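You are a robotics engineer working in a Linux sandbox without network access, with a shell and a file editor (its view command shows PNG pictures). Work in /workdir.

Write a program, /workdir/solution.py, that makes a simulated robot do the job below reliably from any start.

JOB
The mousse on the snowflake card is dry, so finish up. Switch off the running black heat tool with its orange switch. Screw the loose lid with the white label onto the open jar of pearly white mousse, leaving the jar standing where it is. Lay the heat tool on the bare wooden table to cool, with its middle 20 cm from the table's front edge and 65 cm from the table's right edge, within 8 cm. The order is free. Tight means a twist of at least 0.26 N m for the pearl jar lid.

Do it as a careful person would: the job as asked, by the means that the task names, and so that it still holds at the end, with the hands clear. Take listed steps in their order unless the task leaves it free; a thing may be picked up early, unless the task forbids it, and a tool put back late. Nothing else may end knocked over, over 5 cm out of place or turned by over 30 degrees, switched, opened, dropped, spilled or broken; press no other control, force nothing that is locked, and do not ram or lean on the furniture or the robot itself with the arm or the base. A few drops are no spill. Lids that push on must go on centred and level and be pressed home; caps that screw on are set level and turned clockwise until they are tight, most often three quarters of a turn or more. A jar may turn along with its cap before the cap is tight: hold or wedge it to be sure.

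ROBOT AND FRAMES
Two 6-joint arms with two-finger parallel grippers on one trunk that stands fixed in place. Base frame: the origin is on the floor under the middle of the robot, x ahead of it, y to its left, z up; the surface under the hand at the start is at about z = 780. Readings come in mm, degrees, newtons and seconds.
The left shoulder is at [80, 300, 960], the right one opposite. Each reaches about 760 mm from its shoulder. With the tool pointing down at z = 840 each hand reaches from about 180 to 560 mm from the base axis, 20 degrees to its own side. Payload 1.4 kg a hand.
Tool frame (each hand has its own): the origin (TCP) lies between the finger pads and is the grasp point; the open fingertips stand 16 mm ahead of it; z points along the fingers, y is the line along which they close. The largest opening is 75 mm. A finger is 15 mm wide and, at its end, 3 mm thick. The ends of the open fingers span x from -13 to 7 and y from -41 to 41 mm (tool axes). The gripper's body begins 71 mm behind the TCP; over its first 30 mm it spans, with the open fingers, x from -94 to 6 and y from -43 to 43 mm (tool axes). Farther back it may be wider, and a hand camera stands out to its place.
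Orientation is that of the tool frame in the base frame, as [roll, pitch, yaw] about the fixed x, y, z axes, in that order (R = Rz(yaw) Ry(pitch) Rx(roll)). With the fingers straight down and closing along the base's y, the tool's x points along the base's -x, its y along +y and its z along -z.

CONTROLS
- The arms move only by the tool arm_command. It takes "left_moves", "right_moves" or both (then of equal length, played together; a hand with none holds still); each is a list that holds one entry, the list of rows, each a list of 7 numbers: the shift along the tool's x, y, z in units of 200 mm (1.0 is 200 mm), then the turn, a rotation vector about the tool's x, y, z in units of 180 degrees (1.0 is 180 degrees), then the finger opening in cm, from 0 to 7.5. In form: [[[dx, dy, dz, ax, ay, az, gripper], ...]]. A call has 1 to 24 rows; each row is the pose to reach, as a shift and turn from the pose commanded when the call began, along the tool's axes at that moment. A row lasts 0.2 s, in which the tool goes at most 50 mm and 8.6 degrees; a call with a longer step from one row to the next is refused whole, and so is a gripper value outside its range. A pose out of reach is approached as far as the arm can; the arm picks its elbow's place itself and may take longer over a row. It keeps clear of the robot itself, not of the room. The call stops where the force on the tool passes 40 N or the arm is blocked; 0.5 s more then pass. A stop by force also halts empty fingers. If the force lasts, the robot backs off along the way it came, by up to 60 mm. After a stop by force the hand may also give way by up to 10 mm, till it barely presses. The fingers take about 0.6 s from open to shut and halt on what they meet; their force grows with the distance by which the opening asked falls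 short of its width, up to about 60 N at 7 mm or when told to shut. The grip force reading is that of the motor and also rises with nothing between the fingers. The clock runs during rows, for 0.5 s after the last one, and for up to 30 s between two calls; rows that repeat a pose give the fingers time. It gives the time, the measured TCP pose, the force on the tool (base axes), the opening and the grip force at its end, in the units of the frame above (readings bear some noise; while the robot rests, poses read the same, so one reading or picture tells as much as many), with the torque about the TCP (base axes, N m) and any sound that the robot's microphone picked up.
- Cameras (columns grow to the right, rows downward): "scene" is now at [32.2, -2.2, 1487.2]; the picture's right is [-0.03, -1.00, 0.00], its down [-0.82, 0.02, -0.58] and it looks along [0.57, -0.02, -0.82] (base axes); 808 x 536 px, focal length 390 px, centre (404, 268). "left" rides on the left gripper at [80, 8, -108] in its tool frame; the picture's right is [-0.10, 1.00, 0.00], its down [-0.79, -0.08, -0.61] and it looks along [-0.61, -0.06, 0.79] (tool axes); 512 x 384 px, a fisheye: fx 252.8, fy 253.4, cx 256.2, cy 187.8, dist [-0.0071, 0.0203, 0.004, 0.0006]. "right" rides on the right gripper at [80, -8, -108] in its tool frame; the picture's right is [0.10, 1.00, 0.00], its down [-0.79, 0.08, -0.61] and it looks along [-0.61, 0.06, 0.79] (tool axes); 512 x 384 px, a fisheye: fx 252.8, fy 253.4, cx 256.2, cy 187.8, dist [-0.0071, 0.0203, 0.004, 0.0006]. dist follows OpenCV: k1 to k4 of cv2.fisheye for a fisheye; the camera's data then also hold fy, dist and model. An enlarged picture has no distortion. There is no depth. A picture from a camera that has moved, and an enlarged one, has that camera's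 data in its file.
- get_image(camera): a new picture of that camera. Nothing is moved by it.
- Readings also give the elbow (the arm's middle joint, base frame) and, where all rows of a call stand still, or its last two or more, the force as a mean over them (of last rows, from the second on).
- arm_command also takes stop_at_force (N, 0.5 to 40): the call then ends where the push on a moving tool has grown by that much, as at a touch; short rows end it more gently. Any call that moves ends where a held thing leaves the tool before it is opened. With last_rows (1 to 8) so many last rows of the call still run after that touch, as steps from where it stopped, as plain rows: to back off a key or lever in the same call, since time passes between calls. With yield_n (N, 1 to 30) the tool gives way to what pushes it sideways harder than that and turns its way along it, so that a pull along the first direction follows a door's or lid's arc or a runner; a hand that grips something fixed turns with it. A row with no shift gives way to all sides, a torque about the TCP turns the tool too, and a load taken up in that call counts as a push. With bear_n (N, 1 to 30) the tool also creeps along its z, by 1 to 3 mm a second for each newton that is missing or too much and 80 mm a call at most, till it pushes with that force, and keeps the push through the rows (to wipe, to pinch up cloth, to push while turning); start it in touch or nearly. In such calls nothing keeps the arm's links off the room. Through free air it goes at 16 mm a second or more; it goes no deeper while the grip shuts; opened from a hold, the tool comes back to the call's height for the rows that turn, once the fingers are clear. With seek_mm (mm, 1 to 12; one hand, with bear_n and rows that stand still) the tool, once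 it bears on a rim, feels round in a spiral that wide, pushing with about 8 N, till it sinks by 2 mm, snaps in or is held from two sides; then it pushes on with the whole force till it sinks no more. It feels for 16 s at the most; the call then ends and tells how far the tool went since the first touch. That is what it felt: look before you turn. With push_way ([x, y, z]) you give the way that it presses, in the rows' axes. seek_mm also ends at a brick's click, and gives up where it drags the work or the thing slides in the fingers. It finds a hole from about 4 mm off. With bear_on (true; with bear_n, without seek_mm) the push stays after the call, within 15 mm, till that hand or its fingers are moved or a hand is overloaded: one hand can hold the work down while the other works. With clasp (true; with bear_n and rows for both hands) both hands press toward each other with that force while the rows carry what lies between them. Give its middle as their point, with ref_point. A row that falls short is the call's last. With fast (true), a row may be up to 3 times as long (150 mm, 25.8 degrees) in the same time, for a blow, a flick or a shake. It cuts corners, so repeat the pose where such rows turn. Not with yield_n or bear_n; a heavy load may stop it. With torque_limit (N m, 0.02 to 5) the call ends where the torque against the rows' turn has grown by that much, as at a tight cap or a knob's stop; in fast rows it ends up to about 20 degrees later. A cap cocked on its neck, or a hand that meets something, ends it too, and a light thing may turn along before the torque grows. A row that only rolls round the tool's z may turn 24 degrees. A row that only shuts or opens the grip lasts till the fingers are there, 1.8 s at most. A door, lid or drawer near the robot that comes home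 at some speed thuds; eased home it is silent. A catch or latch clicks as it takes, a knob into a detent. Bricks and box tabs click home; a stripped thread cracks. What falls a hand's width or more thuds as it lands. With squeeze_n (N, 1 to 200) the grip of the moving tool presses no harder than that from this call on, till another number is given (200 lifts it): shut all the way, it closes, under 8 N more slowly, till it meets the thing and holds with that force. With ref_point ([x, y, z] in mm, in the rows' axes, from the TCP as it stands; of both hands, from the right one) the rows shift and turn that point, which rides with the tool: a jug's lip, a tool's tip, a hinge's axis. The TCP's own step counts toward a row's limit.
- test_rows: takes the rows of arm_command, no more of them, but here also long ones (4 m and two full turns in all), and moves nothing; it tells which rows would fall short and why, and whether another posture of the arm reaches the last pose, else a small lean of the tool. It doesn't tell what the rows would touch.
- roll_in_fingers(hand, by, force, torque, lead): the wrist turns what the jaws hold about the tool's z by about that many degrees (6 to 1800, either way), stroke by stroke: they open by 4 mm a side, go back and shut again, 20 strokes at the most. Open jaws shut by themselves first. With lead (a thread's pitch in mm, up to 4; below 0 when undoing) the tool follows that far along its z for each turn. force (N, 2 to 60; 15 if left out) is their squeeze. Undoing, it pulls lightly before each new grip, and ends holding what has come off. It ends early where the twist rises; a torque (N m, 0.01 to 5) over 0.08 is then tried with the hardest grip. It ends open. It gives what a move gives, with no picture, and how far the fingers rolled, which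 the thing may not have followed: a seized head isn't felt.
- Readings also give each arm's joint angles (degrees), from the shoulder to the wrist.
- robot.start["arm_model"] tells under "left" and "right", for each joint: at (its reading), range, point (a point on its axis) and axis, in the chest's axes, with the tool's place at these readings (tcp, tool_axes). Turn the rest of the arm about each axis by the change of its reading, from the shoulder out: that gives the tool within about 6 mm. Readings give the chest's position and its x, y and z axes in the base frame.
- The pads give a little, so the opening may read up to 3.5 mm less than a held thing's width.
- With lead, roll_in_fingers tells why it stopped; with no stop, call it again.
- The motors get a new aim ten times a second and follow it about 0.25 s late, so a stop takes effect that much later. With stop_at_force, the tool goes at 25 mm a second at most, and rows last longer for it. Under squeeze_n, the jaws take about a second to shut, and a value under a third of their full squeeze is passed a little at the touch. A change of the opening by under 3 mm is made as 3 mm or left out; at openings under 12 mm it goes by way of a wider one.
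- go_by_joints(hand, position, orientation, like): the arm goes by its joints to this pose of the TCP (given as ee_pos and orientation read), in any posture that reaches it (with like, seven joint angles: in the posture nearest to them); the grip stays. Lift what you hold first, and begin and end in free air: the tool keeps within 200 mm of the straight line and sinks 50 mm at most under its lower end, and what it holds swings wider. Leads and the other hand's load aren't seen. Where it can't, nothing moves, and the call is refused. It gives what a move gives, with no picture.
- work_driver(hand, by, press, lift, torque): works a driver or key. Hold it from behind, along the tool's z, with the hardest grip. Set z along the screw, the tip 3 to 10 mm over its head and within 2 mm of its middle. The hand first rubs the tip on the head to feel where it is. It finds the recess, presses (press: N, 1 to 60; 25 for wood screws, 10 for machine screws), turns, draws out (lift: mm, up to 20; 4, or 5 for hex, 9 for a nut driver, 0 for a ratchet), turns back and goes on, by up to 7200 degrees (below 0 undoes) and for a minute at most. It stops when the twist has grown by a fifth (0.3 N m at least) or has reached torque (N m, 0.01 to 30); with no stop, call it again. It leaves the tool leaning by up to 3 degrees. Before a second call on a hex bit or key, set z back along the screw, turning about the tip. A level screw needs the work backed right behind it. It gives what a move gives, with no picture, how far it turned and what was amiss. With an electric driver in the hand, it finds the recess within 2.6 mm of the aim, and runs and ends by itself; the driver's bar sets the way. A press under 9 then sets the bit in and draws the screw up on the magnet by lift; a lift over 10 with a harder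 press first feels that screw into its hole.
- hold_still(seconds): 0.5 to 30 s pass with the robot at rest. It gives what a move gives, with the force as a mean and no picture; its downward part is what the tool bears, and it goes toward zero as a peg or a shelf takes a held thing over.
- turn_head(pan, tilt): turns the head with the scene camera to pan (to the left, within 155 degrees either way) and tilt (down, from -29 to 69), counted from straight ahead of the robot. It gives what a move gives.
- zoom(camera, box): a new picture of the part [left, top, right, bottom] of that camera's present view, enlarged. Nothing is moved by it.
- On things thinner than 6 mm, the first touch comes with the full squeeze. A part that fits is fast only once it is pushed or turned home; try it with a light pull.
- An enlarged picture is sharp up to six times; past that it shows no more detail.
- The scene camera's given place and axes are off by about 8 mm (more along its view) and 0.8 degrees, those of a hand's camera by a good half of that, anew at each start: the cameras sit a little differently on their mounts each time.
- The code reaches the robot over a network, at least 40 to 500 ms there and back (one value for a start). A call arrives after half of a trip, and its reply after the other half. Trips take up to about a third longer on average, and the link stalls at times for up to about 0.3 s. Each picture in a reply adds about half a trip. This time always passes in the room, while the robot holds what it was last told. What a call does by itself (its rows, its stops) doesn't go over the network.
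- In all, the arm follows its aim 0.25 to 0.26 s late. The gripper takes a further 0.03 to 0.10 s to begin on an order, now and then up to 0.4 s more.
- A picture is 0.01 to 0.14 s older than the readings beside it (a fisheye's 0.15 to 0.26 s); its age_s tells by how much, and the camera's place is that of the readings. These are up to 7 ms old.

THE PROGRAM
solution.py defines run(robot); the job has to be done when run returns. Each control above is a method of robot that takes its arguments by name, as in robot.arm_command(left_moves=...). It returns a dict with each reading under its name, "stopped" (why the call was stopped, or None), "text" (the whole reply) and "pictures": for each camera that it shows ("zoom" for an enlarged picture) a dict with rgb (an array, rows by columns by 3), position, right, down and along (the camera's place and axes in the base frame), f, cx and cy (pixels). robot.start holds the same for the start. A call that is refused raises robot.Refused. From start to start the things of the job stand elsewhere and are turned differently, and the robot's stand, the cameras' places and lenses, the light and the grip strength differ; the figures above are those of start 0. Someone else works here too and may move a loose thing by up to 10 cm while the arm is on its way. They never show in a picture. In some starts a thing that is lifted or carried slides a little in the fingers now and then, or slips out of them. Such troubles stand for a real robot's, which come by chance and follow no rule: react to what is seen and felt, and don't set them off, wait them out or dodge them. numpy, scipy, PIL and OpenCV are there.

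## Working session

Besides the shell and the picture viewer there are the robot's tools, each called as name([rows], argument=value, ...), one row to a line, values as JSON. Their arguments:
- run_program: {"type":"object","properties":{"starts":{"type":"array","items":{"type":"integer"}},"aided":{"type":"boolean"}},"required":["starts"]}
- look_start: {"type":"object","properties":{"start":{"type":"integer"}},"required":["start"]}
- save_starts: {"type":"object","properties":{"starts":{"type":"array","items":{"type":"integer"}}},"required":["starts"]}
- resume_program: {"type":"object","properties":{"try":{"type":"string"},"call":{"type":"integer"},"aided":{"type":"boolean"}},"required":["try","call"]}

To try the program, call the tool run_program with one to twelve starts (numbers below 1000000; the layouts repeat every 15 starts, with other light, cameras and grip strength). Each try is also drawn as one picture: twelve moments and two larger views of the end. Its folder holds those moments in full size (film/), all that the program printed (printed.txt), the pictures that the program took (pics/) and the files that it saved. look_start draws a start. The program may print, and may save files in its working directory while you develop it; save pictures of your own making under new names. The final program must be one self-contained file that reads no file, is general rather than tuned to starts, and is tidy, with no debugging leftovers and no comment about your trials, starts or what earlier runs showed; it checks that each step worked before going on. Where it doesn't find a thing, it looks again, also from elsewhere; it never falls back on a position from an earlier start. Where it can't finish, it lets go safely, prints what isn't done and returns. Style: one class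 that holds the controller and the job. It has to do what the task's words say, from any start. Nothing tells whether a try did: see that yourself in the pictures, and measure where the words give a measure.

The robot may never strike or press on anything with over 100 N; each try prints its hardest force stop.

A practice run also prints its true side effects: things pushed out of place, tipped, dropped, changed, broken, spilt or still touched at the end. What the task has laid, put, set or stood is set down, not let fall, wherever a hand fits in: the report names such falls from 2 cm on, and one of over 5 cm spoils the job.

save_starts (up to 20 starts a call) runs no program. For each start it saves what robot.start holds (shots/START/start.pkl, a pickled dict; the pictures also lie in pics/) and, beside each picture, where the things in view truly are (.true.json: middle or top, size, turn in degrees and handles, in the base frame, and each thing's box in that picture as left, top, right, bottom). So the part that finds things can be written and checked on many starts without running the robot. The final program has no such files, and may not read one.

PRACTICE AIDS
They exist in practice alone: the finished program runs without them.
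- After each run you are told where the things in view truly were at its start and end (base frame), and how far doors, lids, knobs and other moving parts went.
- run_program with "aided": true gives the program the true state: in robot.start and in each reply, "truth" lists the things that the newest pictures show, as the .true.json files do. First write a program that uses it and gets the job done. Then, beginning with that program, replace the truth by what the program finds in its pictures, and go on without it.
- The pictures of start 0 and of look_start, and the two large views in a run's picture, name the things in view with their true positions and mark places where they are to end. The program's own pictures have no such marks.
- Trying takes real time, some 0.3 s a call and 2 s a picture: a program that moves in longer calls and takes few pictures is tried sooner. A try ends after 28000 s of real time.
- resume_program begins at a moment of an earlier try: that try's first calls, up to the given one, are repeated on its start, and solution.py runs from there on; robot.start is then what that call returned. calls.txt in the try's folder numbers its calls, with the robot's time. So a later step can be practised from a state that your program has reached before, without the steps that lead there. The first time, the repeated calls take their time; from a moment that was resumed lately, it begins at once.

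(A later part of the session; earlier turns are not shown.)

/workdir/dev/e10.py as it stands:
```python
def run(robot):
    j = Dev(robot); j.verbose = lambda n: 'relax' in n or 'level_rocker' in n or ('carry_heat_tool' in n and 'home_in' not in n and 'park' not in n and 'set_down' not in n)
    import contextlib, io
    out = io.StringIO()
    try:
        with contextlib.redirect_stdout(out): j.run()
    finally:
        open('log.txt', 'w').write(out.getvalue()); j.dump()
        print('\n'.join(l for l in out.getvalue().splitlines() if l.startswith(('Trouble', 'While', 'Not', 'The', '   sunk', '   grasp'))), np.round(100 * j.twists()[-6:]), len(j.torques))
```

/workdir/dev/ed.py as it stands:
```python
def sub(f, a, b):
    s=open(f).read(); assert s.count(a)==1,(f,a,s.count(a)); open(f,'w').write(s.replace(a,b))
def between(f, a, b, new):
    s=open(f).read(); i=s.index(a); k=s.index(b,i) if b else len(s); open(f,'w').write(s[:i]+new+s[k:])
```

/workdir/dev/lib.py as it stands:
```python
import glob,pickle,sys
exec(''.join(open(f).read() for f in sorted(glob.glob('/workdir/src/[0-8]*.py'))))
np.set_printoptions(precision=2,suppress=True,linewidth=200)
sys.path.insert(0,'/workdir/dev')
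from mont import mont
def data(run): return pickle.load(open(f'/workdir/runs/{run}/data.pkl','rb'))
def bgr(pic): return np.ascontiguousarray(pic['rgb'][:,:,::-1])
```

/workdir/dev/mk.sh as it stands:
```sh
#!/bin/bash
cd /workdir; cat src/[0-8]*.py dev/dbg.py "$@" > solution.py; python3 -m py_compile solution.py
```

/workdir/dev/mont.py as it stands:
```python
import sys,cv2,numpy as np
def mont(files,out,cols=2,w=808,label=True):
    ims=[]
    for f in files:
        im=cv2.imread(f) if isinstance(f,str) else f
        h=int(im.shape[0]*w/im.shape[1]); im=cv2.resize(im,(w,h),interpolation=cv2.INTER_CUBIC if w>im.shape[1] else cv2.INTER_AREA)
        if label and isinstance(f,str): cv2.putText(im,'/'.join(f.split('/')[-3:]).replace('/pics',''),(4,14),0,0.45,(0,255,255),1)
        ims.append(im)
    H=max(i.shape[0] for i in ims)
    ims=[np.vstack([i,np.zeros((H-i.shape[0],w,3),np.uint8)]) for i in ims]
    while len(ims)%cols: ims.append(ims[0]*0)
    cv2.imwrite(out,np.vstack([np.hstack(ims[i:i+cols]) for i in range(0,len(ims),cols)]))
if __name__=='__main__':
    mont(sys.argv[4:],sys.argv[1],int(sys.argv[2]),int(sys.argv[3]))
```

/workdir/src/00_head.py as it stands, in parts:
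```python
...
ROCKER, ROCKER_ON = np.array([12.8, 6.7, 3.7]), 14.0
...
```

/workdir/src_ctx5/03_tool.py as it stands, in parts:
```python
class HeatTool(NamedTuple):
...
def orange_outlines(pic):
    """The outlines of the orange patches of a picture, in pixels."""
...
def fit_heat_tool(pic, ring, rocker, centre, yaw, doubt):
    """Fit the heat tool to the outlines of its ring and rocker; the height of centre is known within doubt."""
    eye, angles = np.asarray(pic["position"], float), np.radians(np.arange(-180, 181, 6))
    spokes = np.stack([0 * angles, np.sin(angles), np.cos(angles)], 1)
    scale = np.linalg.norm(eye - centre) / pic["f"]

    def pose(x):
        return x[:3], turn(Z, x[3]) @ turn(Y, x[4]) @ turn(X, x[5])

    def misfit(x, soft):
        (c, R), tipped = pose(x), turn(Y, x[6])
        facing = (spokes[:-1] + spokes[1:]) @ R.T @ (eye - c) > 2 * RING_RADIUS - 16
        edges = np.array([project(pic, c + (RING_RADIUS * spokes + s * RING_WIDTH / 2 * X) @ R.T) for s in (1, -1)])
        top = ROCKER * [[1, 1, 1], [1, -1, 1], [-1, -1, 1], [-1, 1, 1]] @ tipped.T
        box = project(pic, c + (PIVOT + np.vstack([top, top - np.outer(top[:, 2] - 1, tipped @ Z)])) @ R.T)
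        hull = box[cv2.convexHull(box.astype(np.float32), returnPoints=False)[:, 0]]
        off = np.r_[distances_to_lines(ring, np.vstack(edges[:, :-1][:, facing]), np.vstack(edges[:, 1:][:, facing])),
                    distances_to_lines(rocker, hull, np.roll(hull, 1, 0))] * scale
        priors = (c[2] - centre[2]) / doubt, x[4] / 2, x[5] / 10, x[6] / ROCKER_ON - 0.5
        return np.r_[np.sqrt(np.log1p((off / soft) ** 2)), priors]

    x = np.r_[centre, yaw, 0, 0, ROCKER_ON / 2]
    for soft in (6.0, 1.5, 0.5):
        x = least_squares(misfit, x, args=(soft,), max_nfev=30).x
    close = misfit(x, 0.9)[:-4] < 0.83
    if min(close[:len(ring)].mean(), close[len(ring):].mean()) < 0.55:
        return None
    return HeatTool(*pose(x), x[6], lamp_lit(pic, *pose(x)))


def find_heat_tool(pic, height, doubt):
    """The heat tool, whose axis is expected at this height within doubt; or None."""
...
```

run_program(starts=[0,1,3,4,5,6], aided=false)

```text
start 0: the program ran to its end; ended at 275 s after 282 calls; force stops 0; side effects: none; picture: runs/038_start0/film.png
truly, at the start (base frame, mm): heat tool switch middle [567.0, -103.0, 841.0], turned to 14.0 degrees (shut 0.0, open 14.0); pearl mousse jar middle [322.0, 6.0, 795.0], turned 79.0 degrees; heat tool middle [591.0, -78.0, 813.0], turned 45.0 degrees; craft table middle [652.0, 0.0, 390.0], turned -90.0 degrees; pearl jar lid middle [390.0, 160.0, 787.0], turned -90.0 degrees; craft spatula middle [350.0, 404.0, 786.0], turned -90.0 degrees; plain teal card middle [545.0, 385.0, 780.0], its own corners [[486.0, 451.0, 780.0], [496.0, 311.0, 780.0], [604.0, 319.0, 780.0], [594.0, 459.0, 780.0]], 100% lying open; heat tool cord middle [605.0, -409.0, 788.0]; right tape strip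 middle [633.0, -132.0, 789.0], turned -90.0 degrees; wire stand middle [632.0, -102.0, 813.0], turned to 0.0 degrees (shut 0.0, open 65.0); white card middle [680.0, 390.0, 780.0], its own corners [[632.0, 464.0, 780.0], [620.0, 325.0, 780.0], [728.0, 316.0, 780.0], [740.0, 455.0, 780.0]], 100% lying open; snowflake stencil middle [627.0, -57.0, 787.0], turned -84.0 degrees; left tape strip middle [593.0, 4.0, 789.0], turned -90.0 degrees; heat tool plug middle [630.0, -575.0, 828.0], turned -90.0 degrees; teal snowflake card middle [662.0, 46.0, 787.0], its own corners [[575.0, 62.0, 787.0], [668.0, -43.0, 788.0], [748.0, 29.0, 787.0], [656.0, 134.0, 787.0]], 100% lying open; far tape strip middle [713.0, -35.0, 789.0], turned -90.0 degrees
truly, at the end (base frame, mm): heat tool switch middle [385.0, -246.0, 834.0], turned to -0.1 degrees (shut 0.0, open 14.0); pearl mousse jar middle [325.0, 5.0, 795.0], turned 62.0 degrees; heat tool middle [391.0, -211.0, 806.0], turned 79.0 degrees; craft table middle [652.0, 0.0, 390.0], turned -90.0 degrees; craft spatula middle [350.0, 404.0, 786.0], turned -90.0 degrees; wire stand middle [438.0, -209.0, 805.0], turned to 0.0 degrees (shut 0.0, open 65.0); plain teal card middle [545.0, 385.0, 780.0], its own corners [[486.0, 451.0, 780.0], [496.0, 311.0, 780.0], [604.0, 319.0, 780.0], [594.0, 459.0, 780.0]], 100% lying open; heat tool cord middle [583.0, -451.0, 788.0]; pearl jar lid middle [325.0, 5.0, 806.0], turned -34.0 degrees; heat tool plug middle [630.0, -575.0, 828.0], turned -90.0 degrees; white card middle [680.0, 390.0, 780.0], its own corners [[632.0, 464.0, 780.0], [620.0, 325.0, 780.0], [728.0, 316.0, 780.0], [740.0, 455.0, 780.0]], 100% lying open
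truly, parts that move: heat tool switch turns from 0 (shut) to 14 (open) degrees: 14 at the start, -2.2 to 14 on the way, -0.1 at the end; wire stand turns from 0 (shut) to 65 (open) degrees: 0 at the start, 0 to 0 on the way, 0 at the end
   grasp left [-21.1  10. ]
The job is done. [27. 28. 31. 30. 31. 29.] 25

start 1: the program ran to its end; ended at 341 s after 310 calls; force stops 0; side effects: none; picture: runs/038_start1/film.png
truly, at the start (base frame, mm): heat tool switch middle [567.0, -103.0, 841.0], turned to 14.0 degrees (shut 0.0, open 14.0); pearl mousse jar middle [340.0, -40.0, 795.0], turned 12.0 degrees; heat tool middle [591.0, -78.0, 813.0], turned 45.0 degrees; craft table middle [652.0, 0.0, 390.0], turned -90.0 degrees; pearl jar lid middle [390.0, 160.0, 787.0], turned -90.0 degrees; craft spatula middle [350.0, 404.0, 786.0], turned -90.0 degrees; plain teal card middle [545.0, 385.0, 780.0], its own corners [[486.0, 451.0, 780.0], [496.0, 311.0, 780.0], [604.0, 319.0, 780.0], [594.0, 459.0, 780.0]], 100% lying open; heat tool cord middle [605.0, -409.0, 788.0]; right tape strip middle [633.0, -132.0, 789.0], turned -90.0 degrees; white card middle [680.0, 390.0, 780.0], its own corners [[632.0, 464.0, 780.0], [620.0, 325.0, 780.0], [728.0, 316.0, 780.0], [740.0, 455.0, 780.0]], 100% lying open; wire stand middle [632.0, -102.0, 813.0], turned to 0.0 degrees (shut 0.0, open 65.0); snowflake stencil middle [627.0, -57.0, 787.0], turned -84.0 degrees; left tape strip middle [593.0, 4.0, 789.0], turned -90.0 degrees; heat tool plug middle [630.0, -575.0, 828.0], turned -90.0 degrees; teal snowflake card middle [662.0, 46.0, 787.0], its own corners [[575.0, 62.0, 787.0], [668.0, -43.0, 788.0], [748.0, 29.0, 787.0], [656.0, 134.0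, 787.0]], 100% lying open; far tape strip middle [713.0, -35.0, 789.0], turned -90.0 degrees
truly, at the end (base frame, mm): heat tool switch middle [394.0, -245.0, 834.0], turned to -0.1 degrees (shut 0.0, open 14.0); pearl mousse jar middle [345.0, -50.0, 795.0], turned 6.0 degrees; heat tool middle [404.0, -211.0, 806.0], turned 73.0 degrees; craft table middle [652.0, 0.0, 390.0], turned -90.0 degrees; craft spatula middle [350.0, 404.0, 786.0], turned -90.0 degrees; wire stand middle [451.0, -214.0, 805.0], turned to 0.0 degrees (shut 0.0, open 65.0); plain teal card middle [545.0, 385.0, 780.0], its own corners [[486.0, 451.0, 780.0], [496.0, 311.0, 780.0], [604.0, 319.0, 780.0], [594.0, 459.0, 780.0]], 100% lying open; heat tool cord middle [575.0, -450.0, 788.0]; pearl jar lid middle [345.0, -50.0, 806.0], turned -18.0 degrees; heat tool plug middle [630.0, -575.0, 828.0], turned -90.0 degrees; white card middle [680.0, 390.0, 780.0], its own corners [[632.0, 464.0, 780.0], [620.0, 325.0, 780.0], [728.0, 316.0, 780.0], [740.0, 455.0, 780.0]], 100% lying open
truly, parts that move: heat tool switch turns from 0 (shut) to 14 (open) degrees: 14 at the start, -2.3 to 14 on the way, -0.1 at the end; wire stand turns from 0 (shut) to 65 (open) degrees: 0 at the start, 0 to 0 on the way, 0 at the end
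Trouble: the hand's camera doesn't show the heat tool
   grasp left [-21.2  10. ]
The job is done. [19. 31. 28. 30. 31. 31.] 22

start 3: the program ran to its end; ended at 265 s after 292 calls; force stops 0; side effects: none; picture: runs/038_start3/film.png
truly, at the start (base frame, mm): heat tool switch middle [617.0, -103.0, 841.0], turned to 14.0 degrees (shut 0.0, open 14.0); pearl mousse jar middle [405.0, 23.0, 795.0], turned 52.0 degrees; heat tool middle [641.0, -78.0, 813.0], turned 45.0 degrees; craft table middle [702.0, 0.0, 390.0], turned -90.0 degrees; craft spatula middle [400.0, 404.0, 786.0], turned -90.0 degrees; pearl jar lid middle [440.0, 160.0, 787.0], turned -90.0 degrees; plain teal card middle [595.0, 385.0, 780.0], its own corners [[536.0, 451.0, 780.0], [546.0, 311.0, 780.0], [654.0, 319.0, 780.0], [644.0, 459.0, 780.0]], 100% lying open; heat tool cord middle [655.0, -409.0, 788.0]; right tape strip middle [683.0, -132.0, 789.0], turned -90.0 degrees; wire stand middle [682.0, -102.0, 813.0], turned to 0.0 degrees (shut 0.0, open 65.0); white card middle [730.0, 390.0, 780.0], its own corners [[682.0, 464.0, 780.0], [670.0, 325.0, 780.0], [778.0, 316.0, 780.0], [790.0, 455.0, 780.0]], 100% lying open; snowflake stencil middle [677.0, -57.0, 787.0], turned -84.0 degrees; left tape strip middle [643.0, 4.0, 789.0], turned -90.0 degrees; heat tool plug middle [680.0, -575.0, 828.0], turned -90.0 degrees; teal snowflake card middle [712.0, 46.0, 787.0], its own corners [[625.0, 62.0, 787.0], [718.0, -43.0, 788.0], [798.0, 29.0, 787.0], [706.0, 134.0, 787.0]], 100% lying open
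truly, at the end (base frame, mm): heat tool switch middle [430.0, -253.0, 834.0], turned to -0.1 degrees (shut 0.0, open 14.0); pearl mousse jar middle [404.0, 23.0, 795.0], turned 46.0 degrees; heat tool middle [438.0, -219.0, 806.0], turned 75.0 degrees; craft table middle [702.0, 0.0, 390.0], turned -90.0 degrees; craft spatula middle [400.0, 404.0, 786.0], turned -90.0 degrees; wire stand middle [485.0, -219.0, 804.0], turned to 0.0 degrees (shut 0.0, open 65.0); plain teal card middle [595.0, 385.0, 780.0], its own corners [[536.0, 451.0, 780.0], [546.0, 311.0, 780.0], [654.0, 319.0, 780.0], [644.0, 459.0, 780.0]], 100% lying open; heat tool cord middle [622.0, -451.0, 788.0]; pearl jar lid middle [404.0, 23.0, 806.0], turned -21.0 degrees
truly, parts that move: heat tool switch turns from 0 (shut) to 14 (open) degrees: 14 at the start, -2.5 to 14 on the way, -0.1 at the end; wire stand turns from 0 (shut) to 65 (open) degrees: 0 at the start, 0 to 0 on the way, 0 at the end
   grasp left [-20.5  10. ]
The job is done. [ 5. 25. 29. 32. 28. 29.] 21

start 4: the program ran to its end; ended at 337 s after 282 calls; force stops 0; side effects: none; picture: runs/038_start4/film.png
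truly, at the start (base frame, mm): heat tool switch middle [567.0, -103.0, 841.0], turned to 14.0 degrees (shut 0.0, open 14.0); pearl mousse jar middle [365.0, 16.0, 795.0], turned -141.0 degrees; heat tool middle [591.0, -78.0, 813.0], turned 45.0 degrees; craft table middle [652.0, 0.0, 390.0], turned -90.0 degrees; pearl jar lid middle [390.0, 160.0, 787.0], turned -90.0 degrees; craft spatula middle [350.0, 404.0, 786.0], turned -90.0 degrees; plain teal card middle [545.0, 385.0, 780.0], its own corners [[486.0, 451.0, 780.0], [496.0, 311.0, 780.0], [604.0, 319.0, 780.0], [594.0, 459.0, 780.0]], 100% lying open; heat tool cord middle [605.0, -409.0, 788.0]; right tape strip middle [633.0, -132.0, 789.0], turned -90.0 degrees; wire stand middle [632.0, -102.0, 813.0], turned to 0.0 degrees (shut 0.0, open 65.0); white card middle [680.0, 390.0, 780.0], its own corners [[632.0, 464.0, 780.0], [620.0, 325.0, 780.0], [728.0, 316.0, 780.0], [740.0, 455.0, 780.0]], 100% lying open; snowflake stencil middle [627.0, -57.0, 787.0], turned -84.0 degrees; heat tool plug middle [630.0, -575.0, 828.0], turned -90.0 degrees; left tape strip middle [593.0, 4.0, 789.0], turned -90.0 degrees; teal snowflake card middle [662.0, 46.0, 787.0], its own corners [[575.0, 62.0, 787.0], [668.0, -43.0, 788.0], [748.0, 29.0, 787.0], [656.0, 134.0, 787.0]], 100% lying open; far tape strip middle [713.0, -35.0, 789.0], turned -90.0 degrees
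truly, at the end (base frame, mm): heat tool switch middle [386.0, -228.0, 834.0], turned to -0.1 degrees (shut 0.0, open 14.0); pearl mousse jar middle [371.0, 12.0, 795.0], turned -139.0 degrees; heat tool middle [391.0, -193.0, 806.0], turned 80.0 degrees; craft table middle [652.0, 0.0, 390.0], turned -90.0 degrees; craft spatula middle [350.0, 404.0, 786.0], turned -90.0 degrees; wire stand middle [438.0, -190.0, 804.0], turned to 0.0 degrees (shut 0.0, open 65.0); plain teal card middle [545.0, 385.0, 780.0], its own corners [[486.0, 451.0, 780.0], [496.0, 311.0, 780.0], [604.0, 319.0, 780.0], [594.0, 459.0, 780.0]], 100% lying open; heat tool cord middle [583.0, -445.0, 788.0]; heat tool plug middle [630.0, -575.0, 828.0], turned -90.0 degrees; pearl jar lid middle [371.0, 12.0, 806.0], turned -16.0 degrees; white card middle [680.0, 390.0, 780.0], its own corners [[632.0, 464.0, 780.0], [620.0, 325.0, 780.0], [728.0, 316.0, 780.0], [740.0, 455.0, 780.0]], 100% lying open
truly, parts that move: heat tool switch turns from 0 (shut) to 14 (open) degrees: 14 at the start, -2.5 to 14 on the way, -0.1 at the end; wire stand turns from 0 (shut) to 65 (open) degrees: 0 at the start, 0 to 0 on the way, 0 at the end
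   grasp left [-22.9  10. ]
The job is done. [-2. 23. 29. 29. 31. 33.] 21

start 5: the program ran to its end; ended at 365 s after 299 calls; force stops 0; side effects: none; picture: runs/038_start5/film.png
truly, at the start (base frame, mm): heat tool switch middle [517.0, -103.0, 841.0], turned to 14.0 degrees (shut 0.0, open 14.0); pearl mousse jar middle [348.0, 41.0, 795.0], turned -45.0 degrees; heat tool middle [541.0, -78.0, 813.0], turned 45.0 degrees; craft table middle [602.0, 0.0, 390.0], turned -90.0 degrees; plain teal card middle [495.0, 385.0, 780.0], its own corners [[436.0, 451.0, 780.0], [446.0, 311.0, 780.0], [554.0, 319.0, 780.0], [544.0, 459.0, 780.0]], 100% lying open; pearl jar lid middle [340.0, 160.0, 787.0], turned -90.0 degrees; craft spatula middle [300.0, 404.0, 786.0], turned -90.0 degrees; heat tool cord middle [555.0, -409.0, 788.0]; right tape strip middle [583.0, -132.0, 789.0], turned -90.0 degrees; white card middle [630.0, 390.0, 780.0], its own corners [[582.0, 464.0, 780.0], [570.0, 325.0, 780.0], [678.0, 316.0, 780.0], [690.0, 455.0, 780.0]], 100% lying open; wire stand middle [582.0, -102.0, 813.0], turned to 0.0 degrees (shut 0.0, open 65.0); snowflake stencil middle [577.0, -57.0, 787.0], turned -84.0 degrees; heat tool plug middle [580.0, -575.0, 828.0], turned -90.0 degrees; left tape strip middle [543.0, 4.0, 789.0], turned -90.0 degrees; teal snowflake card middle [612.0, 46.0, 787.0], its own corners [[525.0, 62.0, 787.0], [618.0, -43.0, 788.0], [698.0, 29.0, 787.0], [606.0, 134.0, 787.0]], 100% lying open; brown gift tag middle [750.0, 370.0, 781.0], turned -82.0 degrees
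truly, at the end (base frame, mm): heat tool switch middle [346.0, -256.0, 834.0], turned to -0.1 degrees (shut 0.0, open 14.0); pearl mousse jar middle [352.0, 35.0, 795.0], turned -53.0 degrees; heat tool middle [339.0, -221.0, 806.0], turned 99.0 degrees; craft table middle [602.0, 0.0, 390.0], turned -90.0 degrees; craft spatula middle [300.0, 404.0, 786.0], turned -90.0 degrees; wire stand middle [382.0, -202.0, 804.0], turned to 0.0 degrees (shut 0.0, open 65.0); plain teal card middle [495.0, 385.0, 780.0], its own corners [[436.0, 451.0, 780.0], [446.0, 311.0, 780.0], [554.0, 319.0, 780.0], [544.0, 459.0, 780.0]], 100% lying open; heat tool cord middle [570.0, -456.0, 787.0]; heat tool plug middle [580.0, -575.0, 828.0], turned -90.0 degrees; white card middle [630.0, 390.0, 780.0], its own corners [[582.0, 464.0, 780.0], [570.0, 325.0, 780.0], [678.0, 316.0, 780.0], [690.0, 455.0, 780.0]], 100% lying open; pearl jar lid middle [352.0, 35.0, 806.0], turned -18.0 degrees; cotton rag middle [545.0, 696.0, 781.0], its own corners [[427.0, 809.0, 781.0], [428.0, 593.0, 781.0], [647.0, 592.0, 781.0], [647.0, 807.0, 782.0]], 100% lying open; right tape strip middle [583.0, -132.0, 789.0], turned -90.0 degrees
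truly, parts that move: heat tool switch turns from 0 (shut) to 14 (open) degrees: 14 at the start, -1.1 to 14 on the way, -0.1 at the end; wire stand turns from 0 (shut) to 65 (open) degrees: 0 at the start, 0 to 0 on the way, 0 at the end
   grasp left [-27.8  10. ]
The job is done. [21. 23. 28. 31. 30. 29.] 23

start 6: the program ran to its end; ended at 373 s after 283 calls; force stops 0; side effects: none; picture: runs/038_start6/film.png
truly, at the start (base frame, mm): heat tool switch middle [567.0, -103.0, 841.0], turned to 14.0 degrees (shut 0.0, open 14.0); pearl mousse jar middle [439.0, 72.0, 795.0], turned 179.0 degrees; heat tool middle [591.0, -78.0, 813.0], turned 45.0 degrees; craft table middle [652.0, 0.0, 390.0], turned -90.0 degrees; pearl jar lid middle [390.0, 160.0, 787.0], turned -90.0 degrees; craft spatula middle [350.0, 404.0, 786.0], turned -90.0 degrees; plain teal card middle [545.0, 385.0, 780.0], its own corners [[486.0, 451.0, 780.0], [496.0, 311.0, 780.0], [604.0, 319.0, 780.0], [594.0, 459.0, 780.0]], 100% lying open; heat tool cord middle [605.0, -409.0, 788.0]; right tape strip middle [633.0, -132.0, 789.0], turned -90.0 degrees; wire stand middle [632.0, -102.0, 813.0], turned to 0.0 degrees (shut 0.0, open 65.0); white card middle [680.0, 390.0, 780.0], its own corners [[632.0, 464.0, 780.0], [620.0, 325.0, 780.0], [728.0, 316.0, 780.0], [740.0, 455.0, 780.0]], 100% lying open; snowflake stencil middle [627.0, -57.0, 787.0], turned -84.0 degrees; heat tool plug middle [630.0, -575.0, 828.0], turned -90.0 degrees; left tape strip middle [593.0, 4.0, 789.0], turned -90.0 degrees; teal snowflake card middle [662.0, 46.0, 787.0], its own corners [[575.0, 62.0, 787.0], [668.0, -43.0, 788.0], [748.0, 29.0, 787.0], [656.0, 134.0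, 787.0]], 100% lying open; far tape strip middle [713.0, -35.0, 789.0], turned -90.0 degrees
truly, at the end (base frame, mm): heat tool switch middle [388.0, -237.0, 834.0], turned to 0.0 degrees (shut 0.0, open 14.0); pearl mousse jar middle [442.0, 69.0, 795.0], turned 162.0 degrees; heat tool middle [392.0, -203.0, 806.0], turned 81.0 degrees; craft table middle [652.0, 0.0, 390.0], turned -90.0 degrees; craft spatula middle [350.0, 404.0, 786.0], turned -90.0 degrees; wire stand middle [439.0, -198.0, 804.0], turned to 0.0 degrees (shut 0.0, open 65.0); plain teal card middle [545.0, 385.0, 780.0], its own corners [[486.0, 451.0, 780.0], [496.0, 311.0, 780.0], [604.0, 319.0, 780.0], [594.0, 459.0, 780.0]], 100% lying open; heat tool cord middle [585.0, -449.0, 788.0]; pearl jar lid middle [442.0, 69.0, 806.0], turned -14.0 degrees; heat tool plug middle [630.0, -575.0, 828.0], turned -90.0 degrees; white card middle [680.0, 390.0, 780.0], its own corners [[632.0, 464.0, 780.0], [620.0, 325.0, 780.0], [728.0, 316.0, 780.0], [740.0, 455.0, 780.0]], 100% lying open
truly, parts that move: heat tool switch turns from 0 (shut) to 14 (open) degrees: 14 at the start, -3.1 to 14 on the way, 0 at the end; wire stand turns from 0 (shut) to 65 (open) degrees: 0 at the start, 0 to 0 on the way, 0 at the end
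   grasp left [-53.6  10. ]
The job is done. [31. 29. 28. 32. 28. 30.] 24
```

View /workdir/runs/038_start1/film.png

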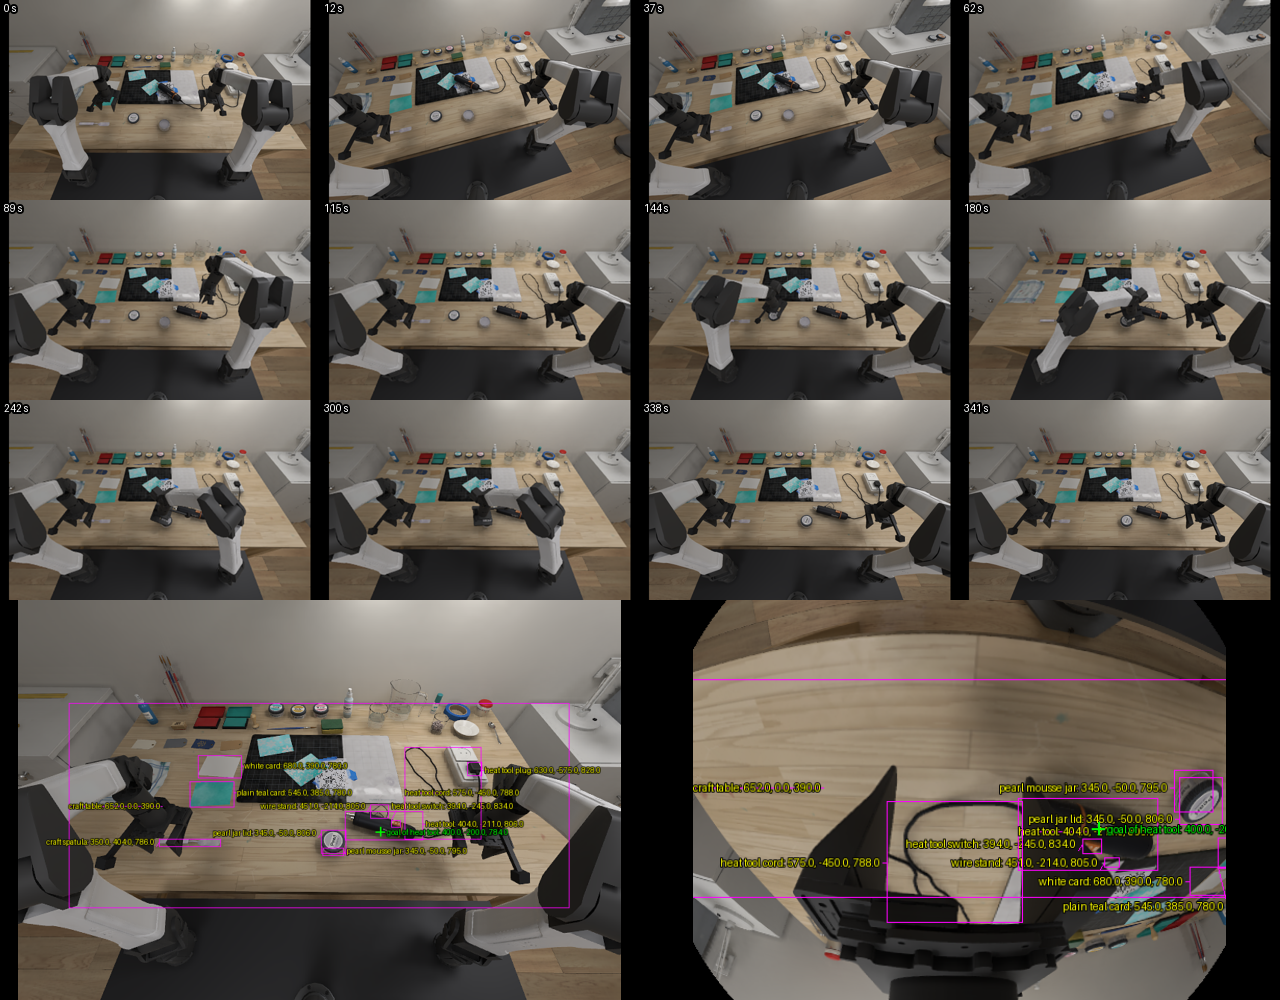

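```bash
cd /workdir; grep -n -B12 -A6 "Trouble" runs/038_start1/log.txt | cut -c1-170
```

```text
1-eat_tool/carry_heat_tool r t 17.6 [ 548.2 -121.1  924.9] F [-4.  -1.9 -0.3] T [-5.  1. -2.] w 75.1  
2-    tool [ 552.  -120.6  809.1] [47.3  2.5 -0.4] 12.4 True end [14.4 -0.3 65.7]
3-    tool [ 493.6 -189.2  861.1] [-117.7   -3.1   -5.1] 5.8 False end [-104.3   24.2  -20.4]
4:Trouble: the hand's camera doesn't show the heat tool
5-eat_tool/carry_heat_tool r t 41.1 [ 550.2 -123.5  923.7] F [-6.  -2.  -0.3] T [-2.  6. -6.] w 75.1  
6-    tool [ 551.8 -120.9  808.9] [46.9  2.5 -0.9] 12.5 True end [17.6 -4.6 72.6]
7-    tool [ 553.9 -120.3  807.9] [46.8  1.9 -1. ] 13.2 True end [15.4 -0.2 27.3]
8-l/carry_heat_tool/settle r t 47.7 [ 566.  -104.5  801. ] F [-5.1 -2.6  1.1] T [0. 4. 5.] w 75.1  
9-l/carry_heat_tool/settle r t 48.9 [ 570.3 -102.4  803.2] F [-0.9 -0.8 -1.5] T [ 3. -8.  4.] w 75.1  
10-l/carry_heat_tool/settle r t 50.1 [ 569.7 -103.2  803. ] F [ 1.5 -0.2 -1.3] T [ 6. -8.  6.] w 75.1  
```

```bash
cd /workdir && cat > /tmp/a.py <<'E'
import sys; sys.path.insert(0,'dev')
from lib import *
out=[]
ds=[d for d in data('038_start1') if d['tag']=='look_at_heat_tool'][:7]
for d in ds:
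    im=bgr(d['pic']).copy()
    for o in orange_outlines(d['pic']): cv2.polylines(im,[o.astype(np.int32)],True,(0,255,0),1)
    t=find_heat_tool(d['pic'],809,20); print(None if t is None else (t.centre,t.rocker_angle)); out.append(im)
mont(out[:4]+out[5:7],'/tmp/m.png',3,512)
E
python3 /tmp/a.py
```

```text
(array([ 551.8 , -120.84,  809.33]), np.float64(11.862634569024502))
(array([ 493.69, -189.17,  861.1 ]), np.float64(6.026425535387509))
(array([ 549.13, -117.78,  803.43]), np.float64(16.196169188423283))
(array([ 551.93, -113.06,  801.26]), np.float64(15.825169864656182))
(array([ 551.77, -120.86,  808.88]), np.float64(12.522277769138013))
(array([ 553.92, -120.27,  807.94]), np.float64(13.224448007715168))
(array([ 383.71, -267.8 ,  803.07]), np.float64(20.430354292758))
```

View /tmp/m.png

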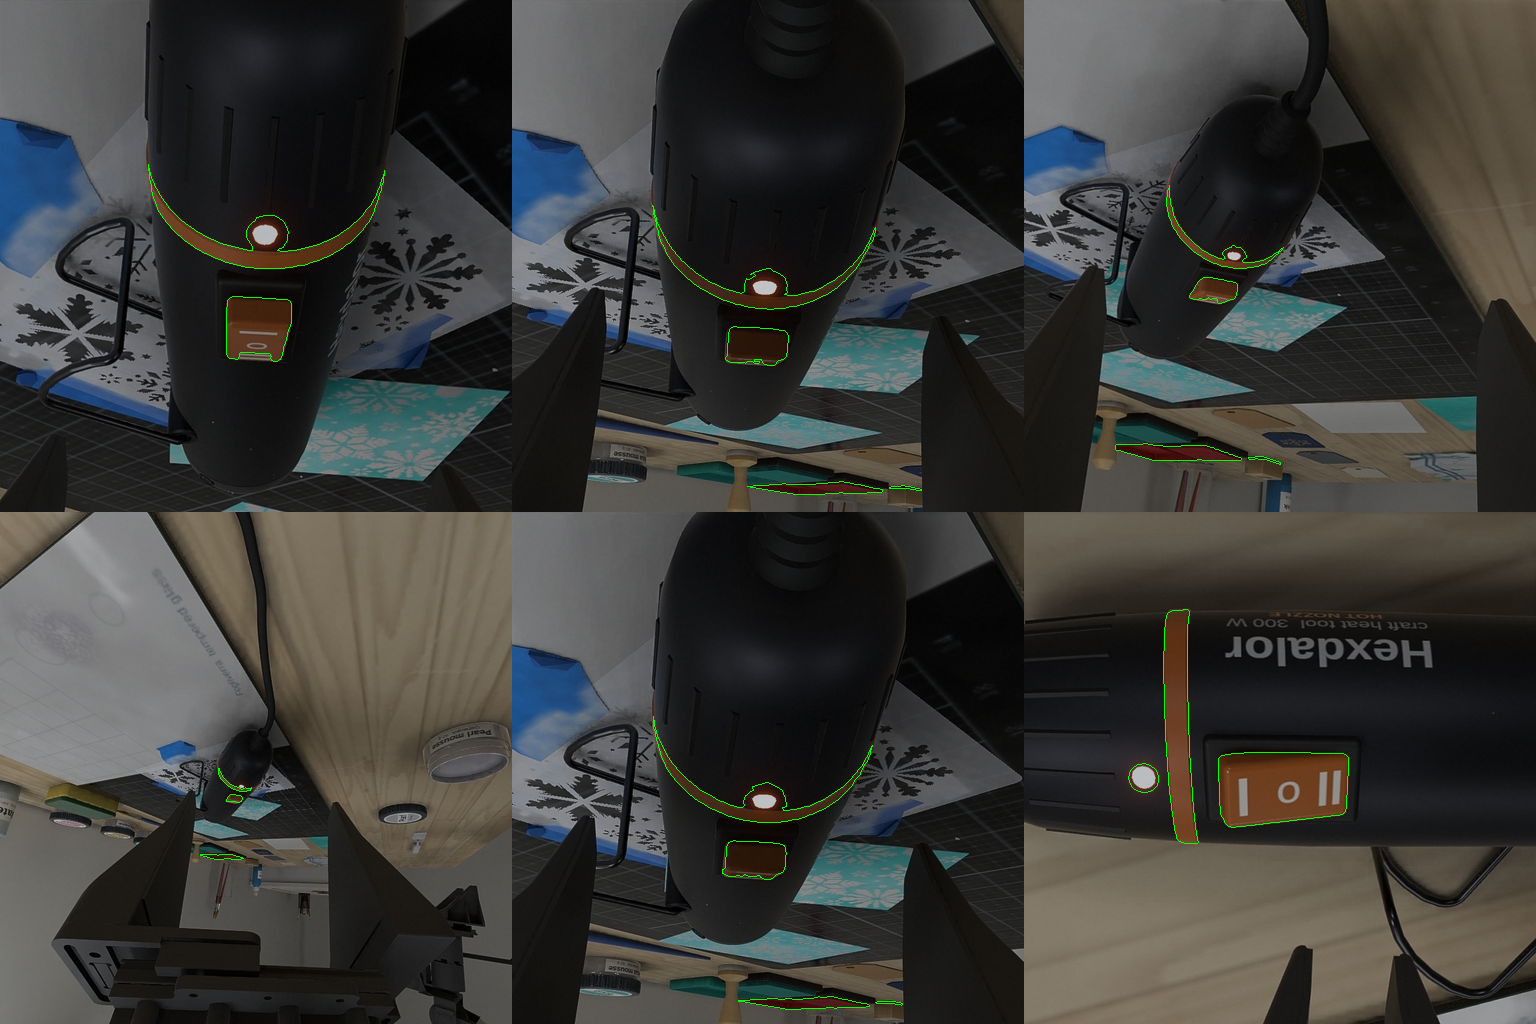

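```bash
cd /workdir && cat > /tmp/p.py <<'E'
exec(open('/workdir/dev/ed.py').read())
f='/workdir/src/03_tool.py'
sub(f,'''    x = np.r_[centre, yaw, 0, 0, ROCKER_ON / 2]
    for soft in (6.0, 1.5, 0.5):
        x = least_squares(misfit, x, args=(soft,), max_nfev=30).x
    close = misfit(x, 0.9)[:-4] < 0.83
    if min(close[:len(ring)].mean(), close[len(ring):].mean()) < 0.55:
''','''    guess, x = np.r_[centre, yaw, 0, 0, ROCKER_ON / 2], np.zeros(7)
    for soft in (6.0, 1.5, 0.5):
        x = least_squares(lambda change: misfit(guess + change, soft), x, max_nfev=40).x
    strayed, x = np.linalg.norm(x[:4]) > 55, guess + x
    close = misfit(x, 0.9)[:-4] < 0.83
    if strayed or min(close[:len(ring)].mean(), close[len(ring):].mean()) < 0.55:
''')
E
cp src/03_tool.py /tmp/03_old.py; python3 /tmp/p.py; cat > /tmp/a.py <<'E'
import sys,time; sys.path.insert(0,'dev')
from lib import *
import glob
new=find_heat_tool
ns=dict(globals()); exec(open('/tmp/03_old.py').read(),ns); old=ns['find_heat_tool']
n=0;t0=t1=0
for run in sorted(glob.glob('runs/038*'))+sorted(glob.glob('runs/028*')):
    for d in data(run[5:]):
        if d['tag']=='look_at_heat_tool': args=(d['point'][2]-13.5,20)
        elif d['tag']=='spot' and abs(d['point'][2]-840)<1: args=(809,4)
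        else: continue
        t=time.time(); a=old(d['pic'],*args); t0+=time.time()-t; t=time.time(); b=new(d['pic'],*args); t1+=time.time()-t; n+=1
        if (a is None)!=(b is None) or (a is not None and (np.linalg.norm(a.centre-b.centre)>1 or abs(a.rocker_angle-b.rocker_angle)>2)):
            print(run,d['tag'],[None if t is None else (t.centre.round(1),round(t.rocker_angle,1)) for t in (a,b)])
print(n,t0,t1)
E
python3 /tmp/a.py
```

```text
runs/038_start1 look_at_heat_tool [(array([ 440.8, -315.4,  917.4]), np.float64(3.4)), None]
runs/038_start4 spot [(array([ 367.7, -246.9,  816.4]), np.float64(16.3)), (array([ 371. , -250. ,  809.3]), np.float64(19.7))]
runs/028_start12 spot [(array([ 405.1, -182.4,  806.9]), np.float64(11.8)), (array([ 406.7, -183.3,  803.5]), np.float64(13.2))]
runs/028_start12 spot [(array([ 405.1, -182.4,  806.8]), np.float64(11.8)), (array([ 406.8, -183.3,  803.4]), np.float64(13.2))]
217 75.65212845802307 81.2683436870575
```

```bash
cd /workdir && cat > /tmp/a.py <<'E'
import sys,time; sys.path.insert(0,'dev')
from lib import *
d=[d for d in data('038_start1') if d['tag']=='look_at_heat_tool'][1]
import scipy.optimize as so
def least_squares(f,x,**k):
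    r=so.least_squares(f,x,**k); print('  ',r.x,r.cost,r.nfev); return r
old=fit_heat_tool
def fit_heat_tool(pic,ring,rocker,centre,yaw,doubt):
    print('init',centre,yaw,len(ring),len(rocker),pic['position']); return old(pic,ring,rocker,centre,yaw,doubt)
print(find_heat_tool(d['pic'],809,20))
E
python3 /tmp/a.py
```

```text
HeatTool(centre=array([ 554.24, -120.11,  808.39]), frame=array([[ 0.68, -0.73,  0.01],
       [ 0.73,  0.68,  0.03],
       [-0.03, -0.02,  1.  ]]), rocker_angle=np.float64(11.818400457065074), running=np.True_)
```

```bash
cd /workdir && cat > /tmp/a.py <<'E'
import sys,time; sys.path.insert(0,'dev')
import lib
from lib import *
import scipy.optimize as so
def ls(f,x,**k):
    r=so.least_squares(f,x,**k); print('  ',r.x,round(r.cost,1),r.nfev); return r
lib.least_squares=ls
old=fit_heat_tool
def fh(pic,ring,rocker,centre,yaw,doubt):
    print('init',centre,yaw,len(ring),len(rocker),pic['position']); return old(pic,ring,rocker,centre,yaw,doubt)
lib.fit_heat_tool=fh
for d in [d for d in data('038_start1') if d['tag']=='look_at_heat_tool'][1:4]:
    t=find_heat_tool(d['pic'],d['point'][2]-13.5,20); print(d['point'], t and t.centre)
E
python3 /tmp/a.py
```

```text
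init [650.76  93.28 808.62] 168.43380126282227 192 144 [ 474.32 -216.92  891.52]
   [ -97.82 -194.01   38.2    63.44    2.65   19.86  -13.88] 35.6 40
   [ -97.8  -194.03   38.24   63.44    2.66   19.85  -13.89] 192.4 40
   [ -97.69 -194.07   38.44   63.5     2.78   19.83  -13.98] 437.5 31
init [ 552.06 -122.77  808.62] 49.12252852730023 185 140 [ 474.32 -216.92  891.52]
   [ 0.48  0.61  0.48 -1.26  0.46 -0.39  4.82] 5.3 32
   [ 1.95  2.36 -0.13 -2.07  1.64 -0.91  4.82] 32.8 38
   [ 2.14  2.62 -0.22 -2.18  1.77 -0.94  4.82] 93.7 37
[ 559.67 -112.08  822.12] [ 554.2  -120.15  808.41]
init [575.69 -69.64 861.63] 158.252752244043 184 153 [ 423.16 -342.59  949.01]
   [ -95.73 -182.66   42.67   78.16    3.18    6.23  -21.17] 12.9 40
   [ -95.73 -182.66   42.67   78.16    3.18    6.23  -21.17] 88.0 14
   [ -95.24 -183.15   42.94   78.29    3.62    6.85  -21.93] 254.6 40
[ 489.97 -198.69  875.13] None
[ 489.97 -198.69  875.13] None
```

```bash
cd /workdir && dev/mk.sh dev/e10.py
```

```text
(no output)
```

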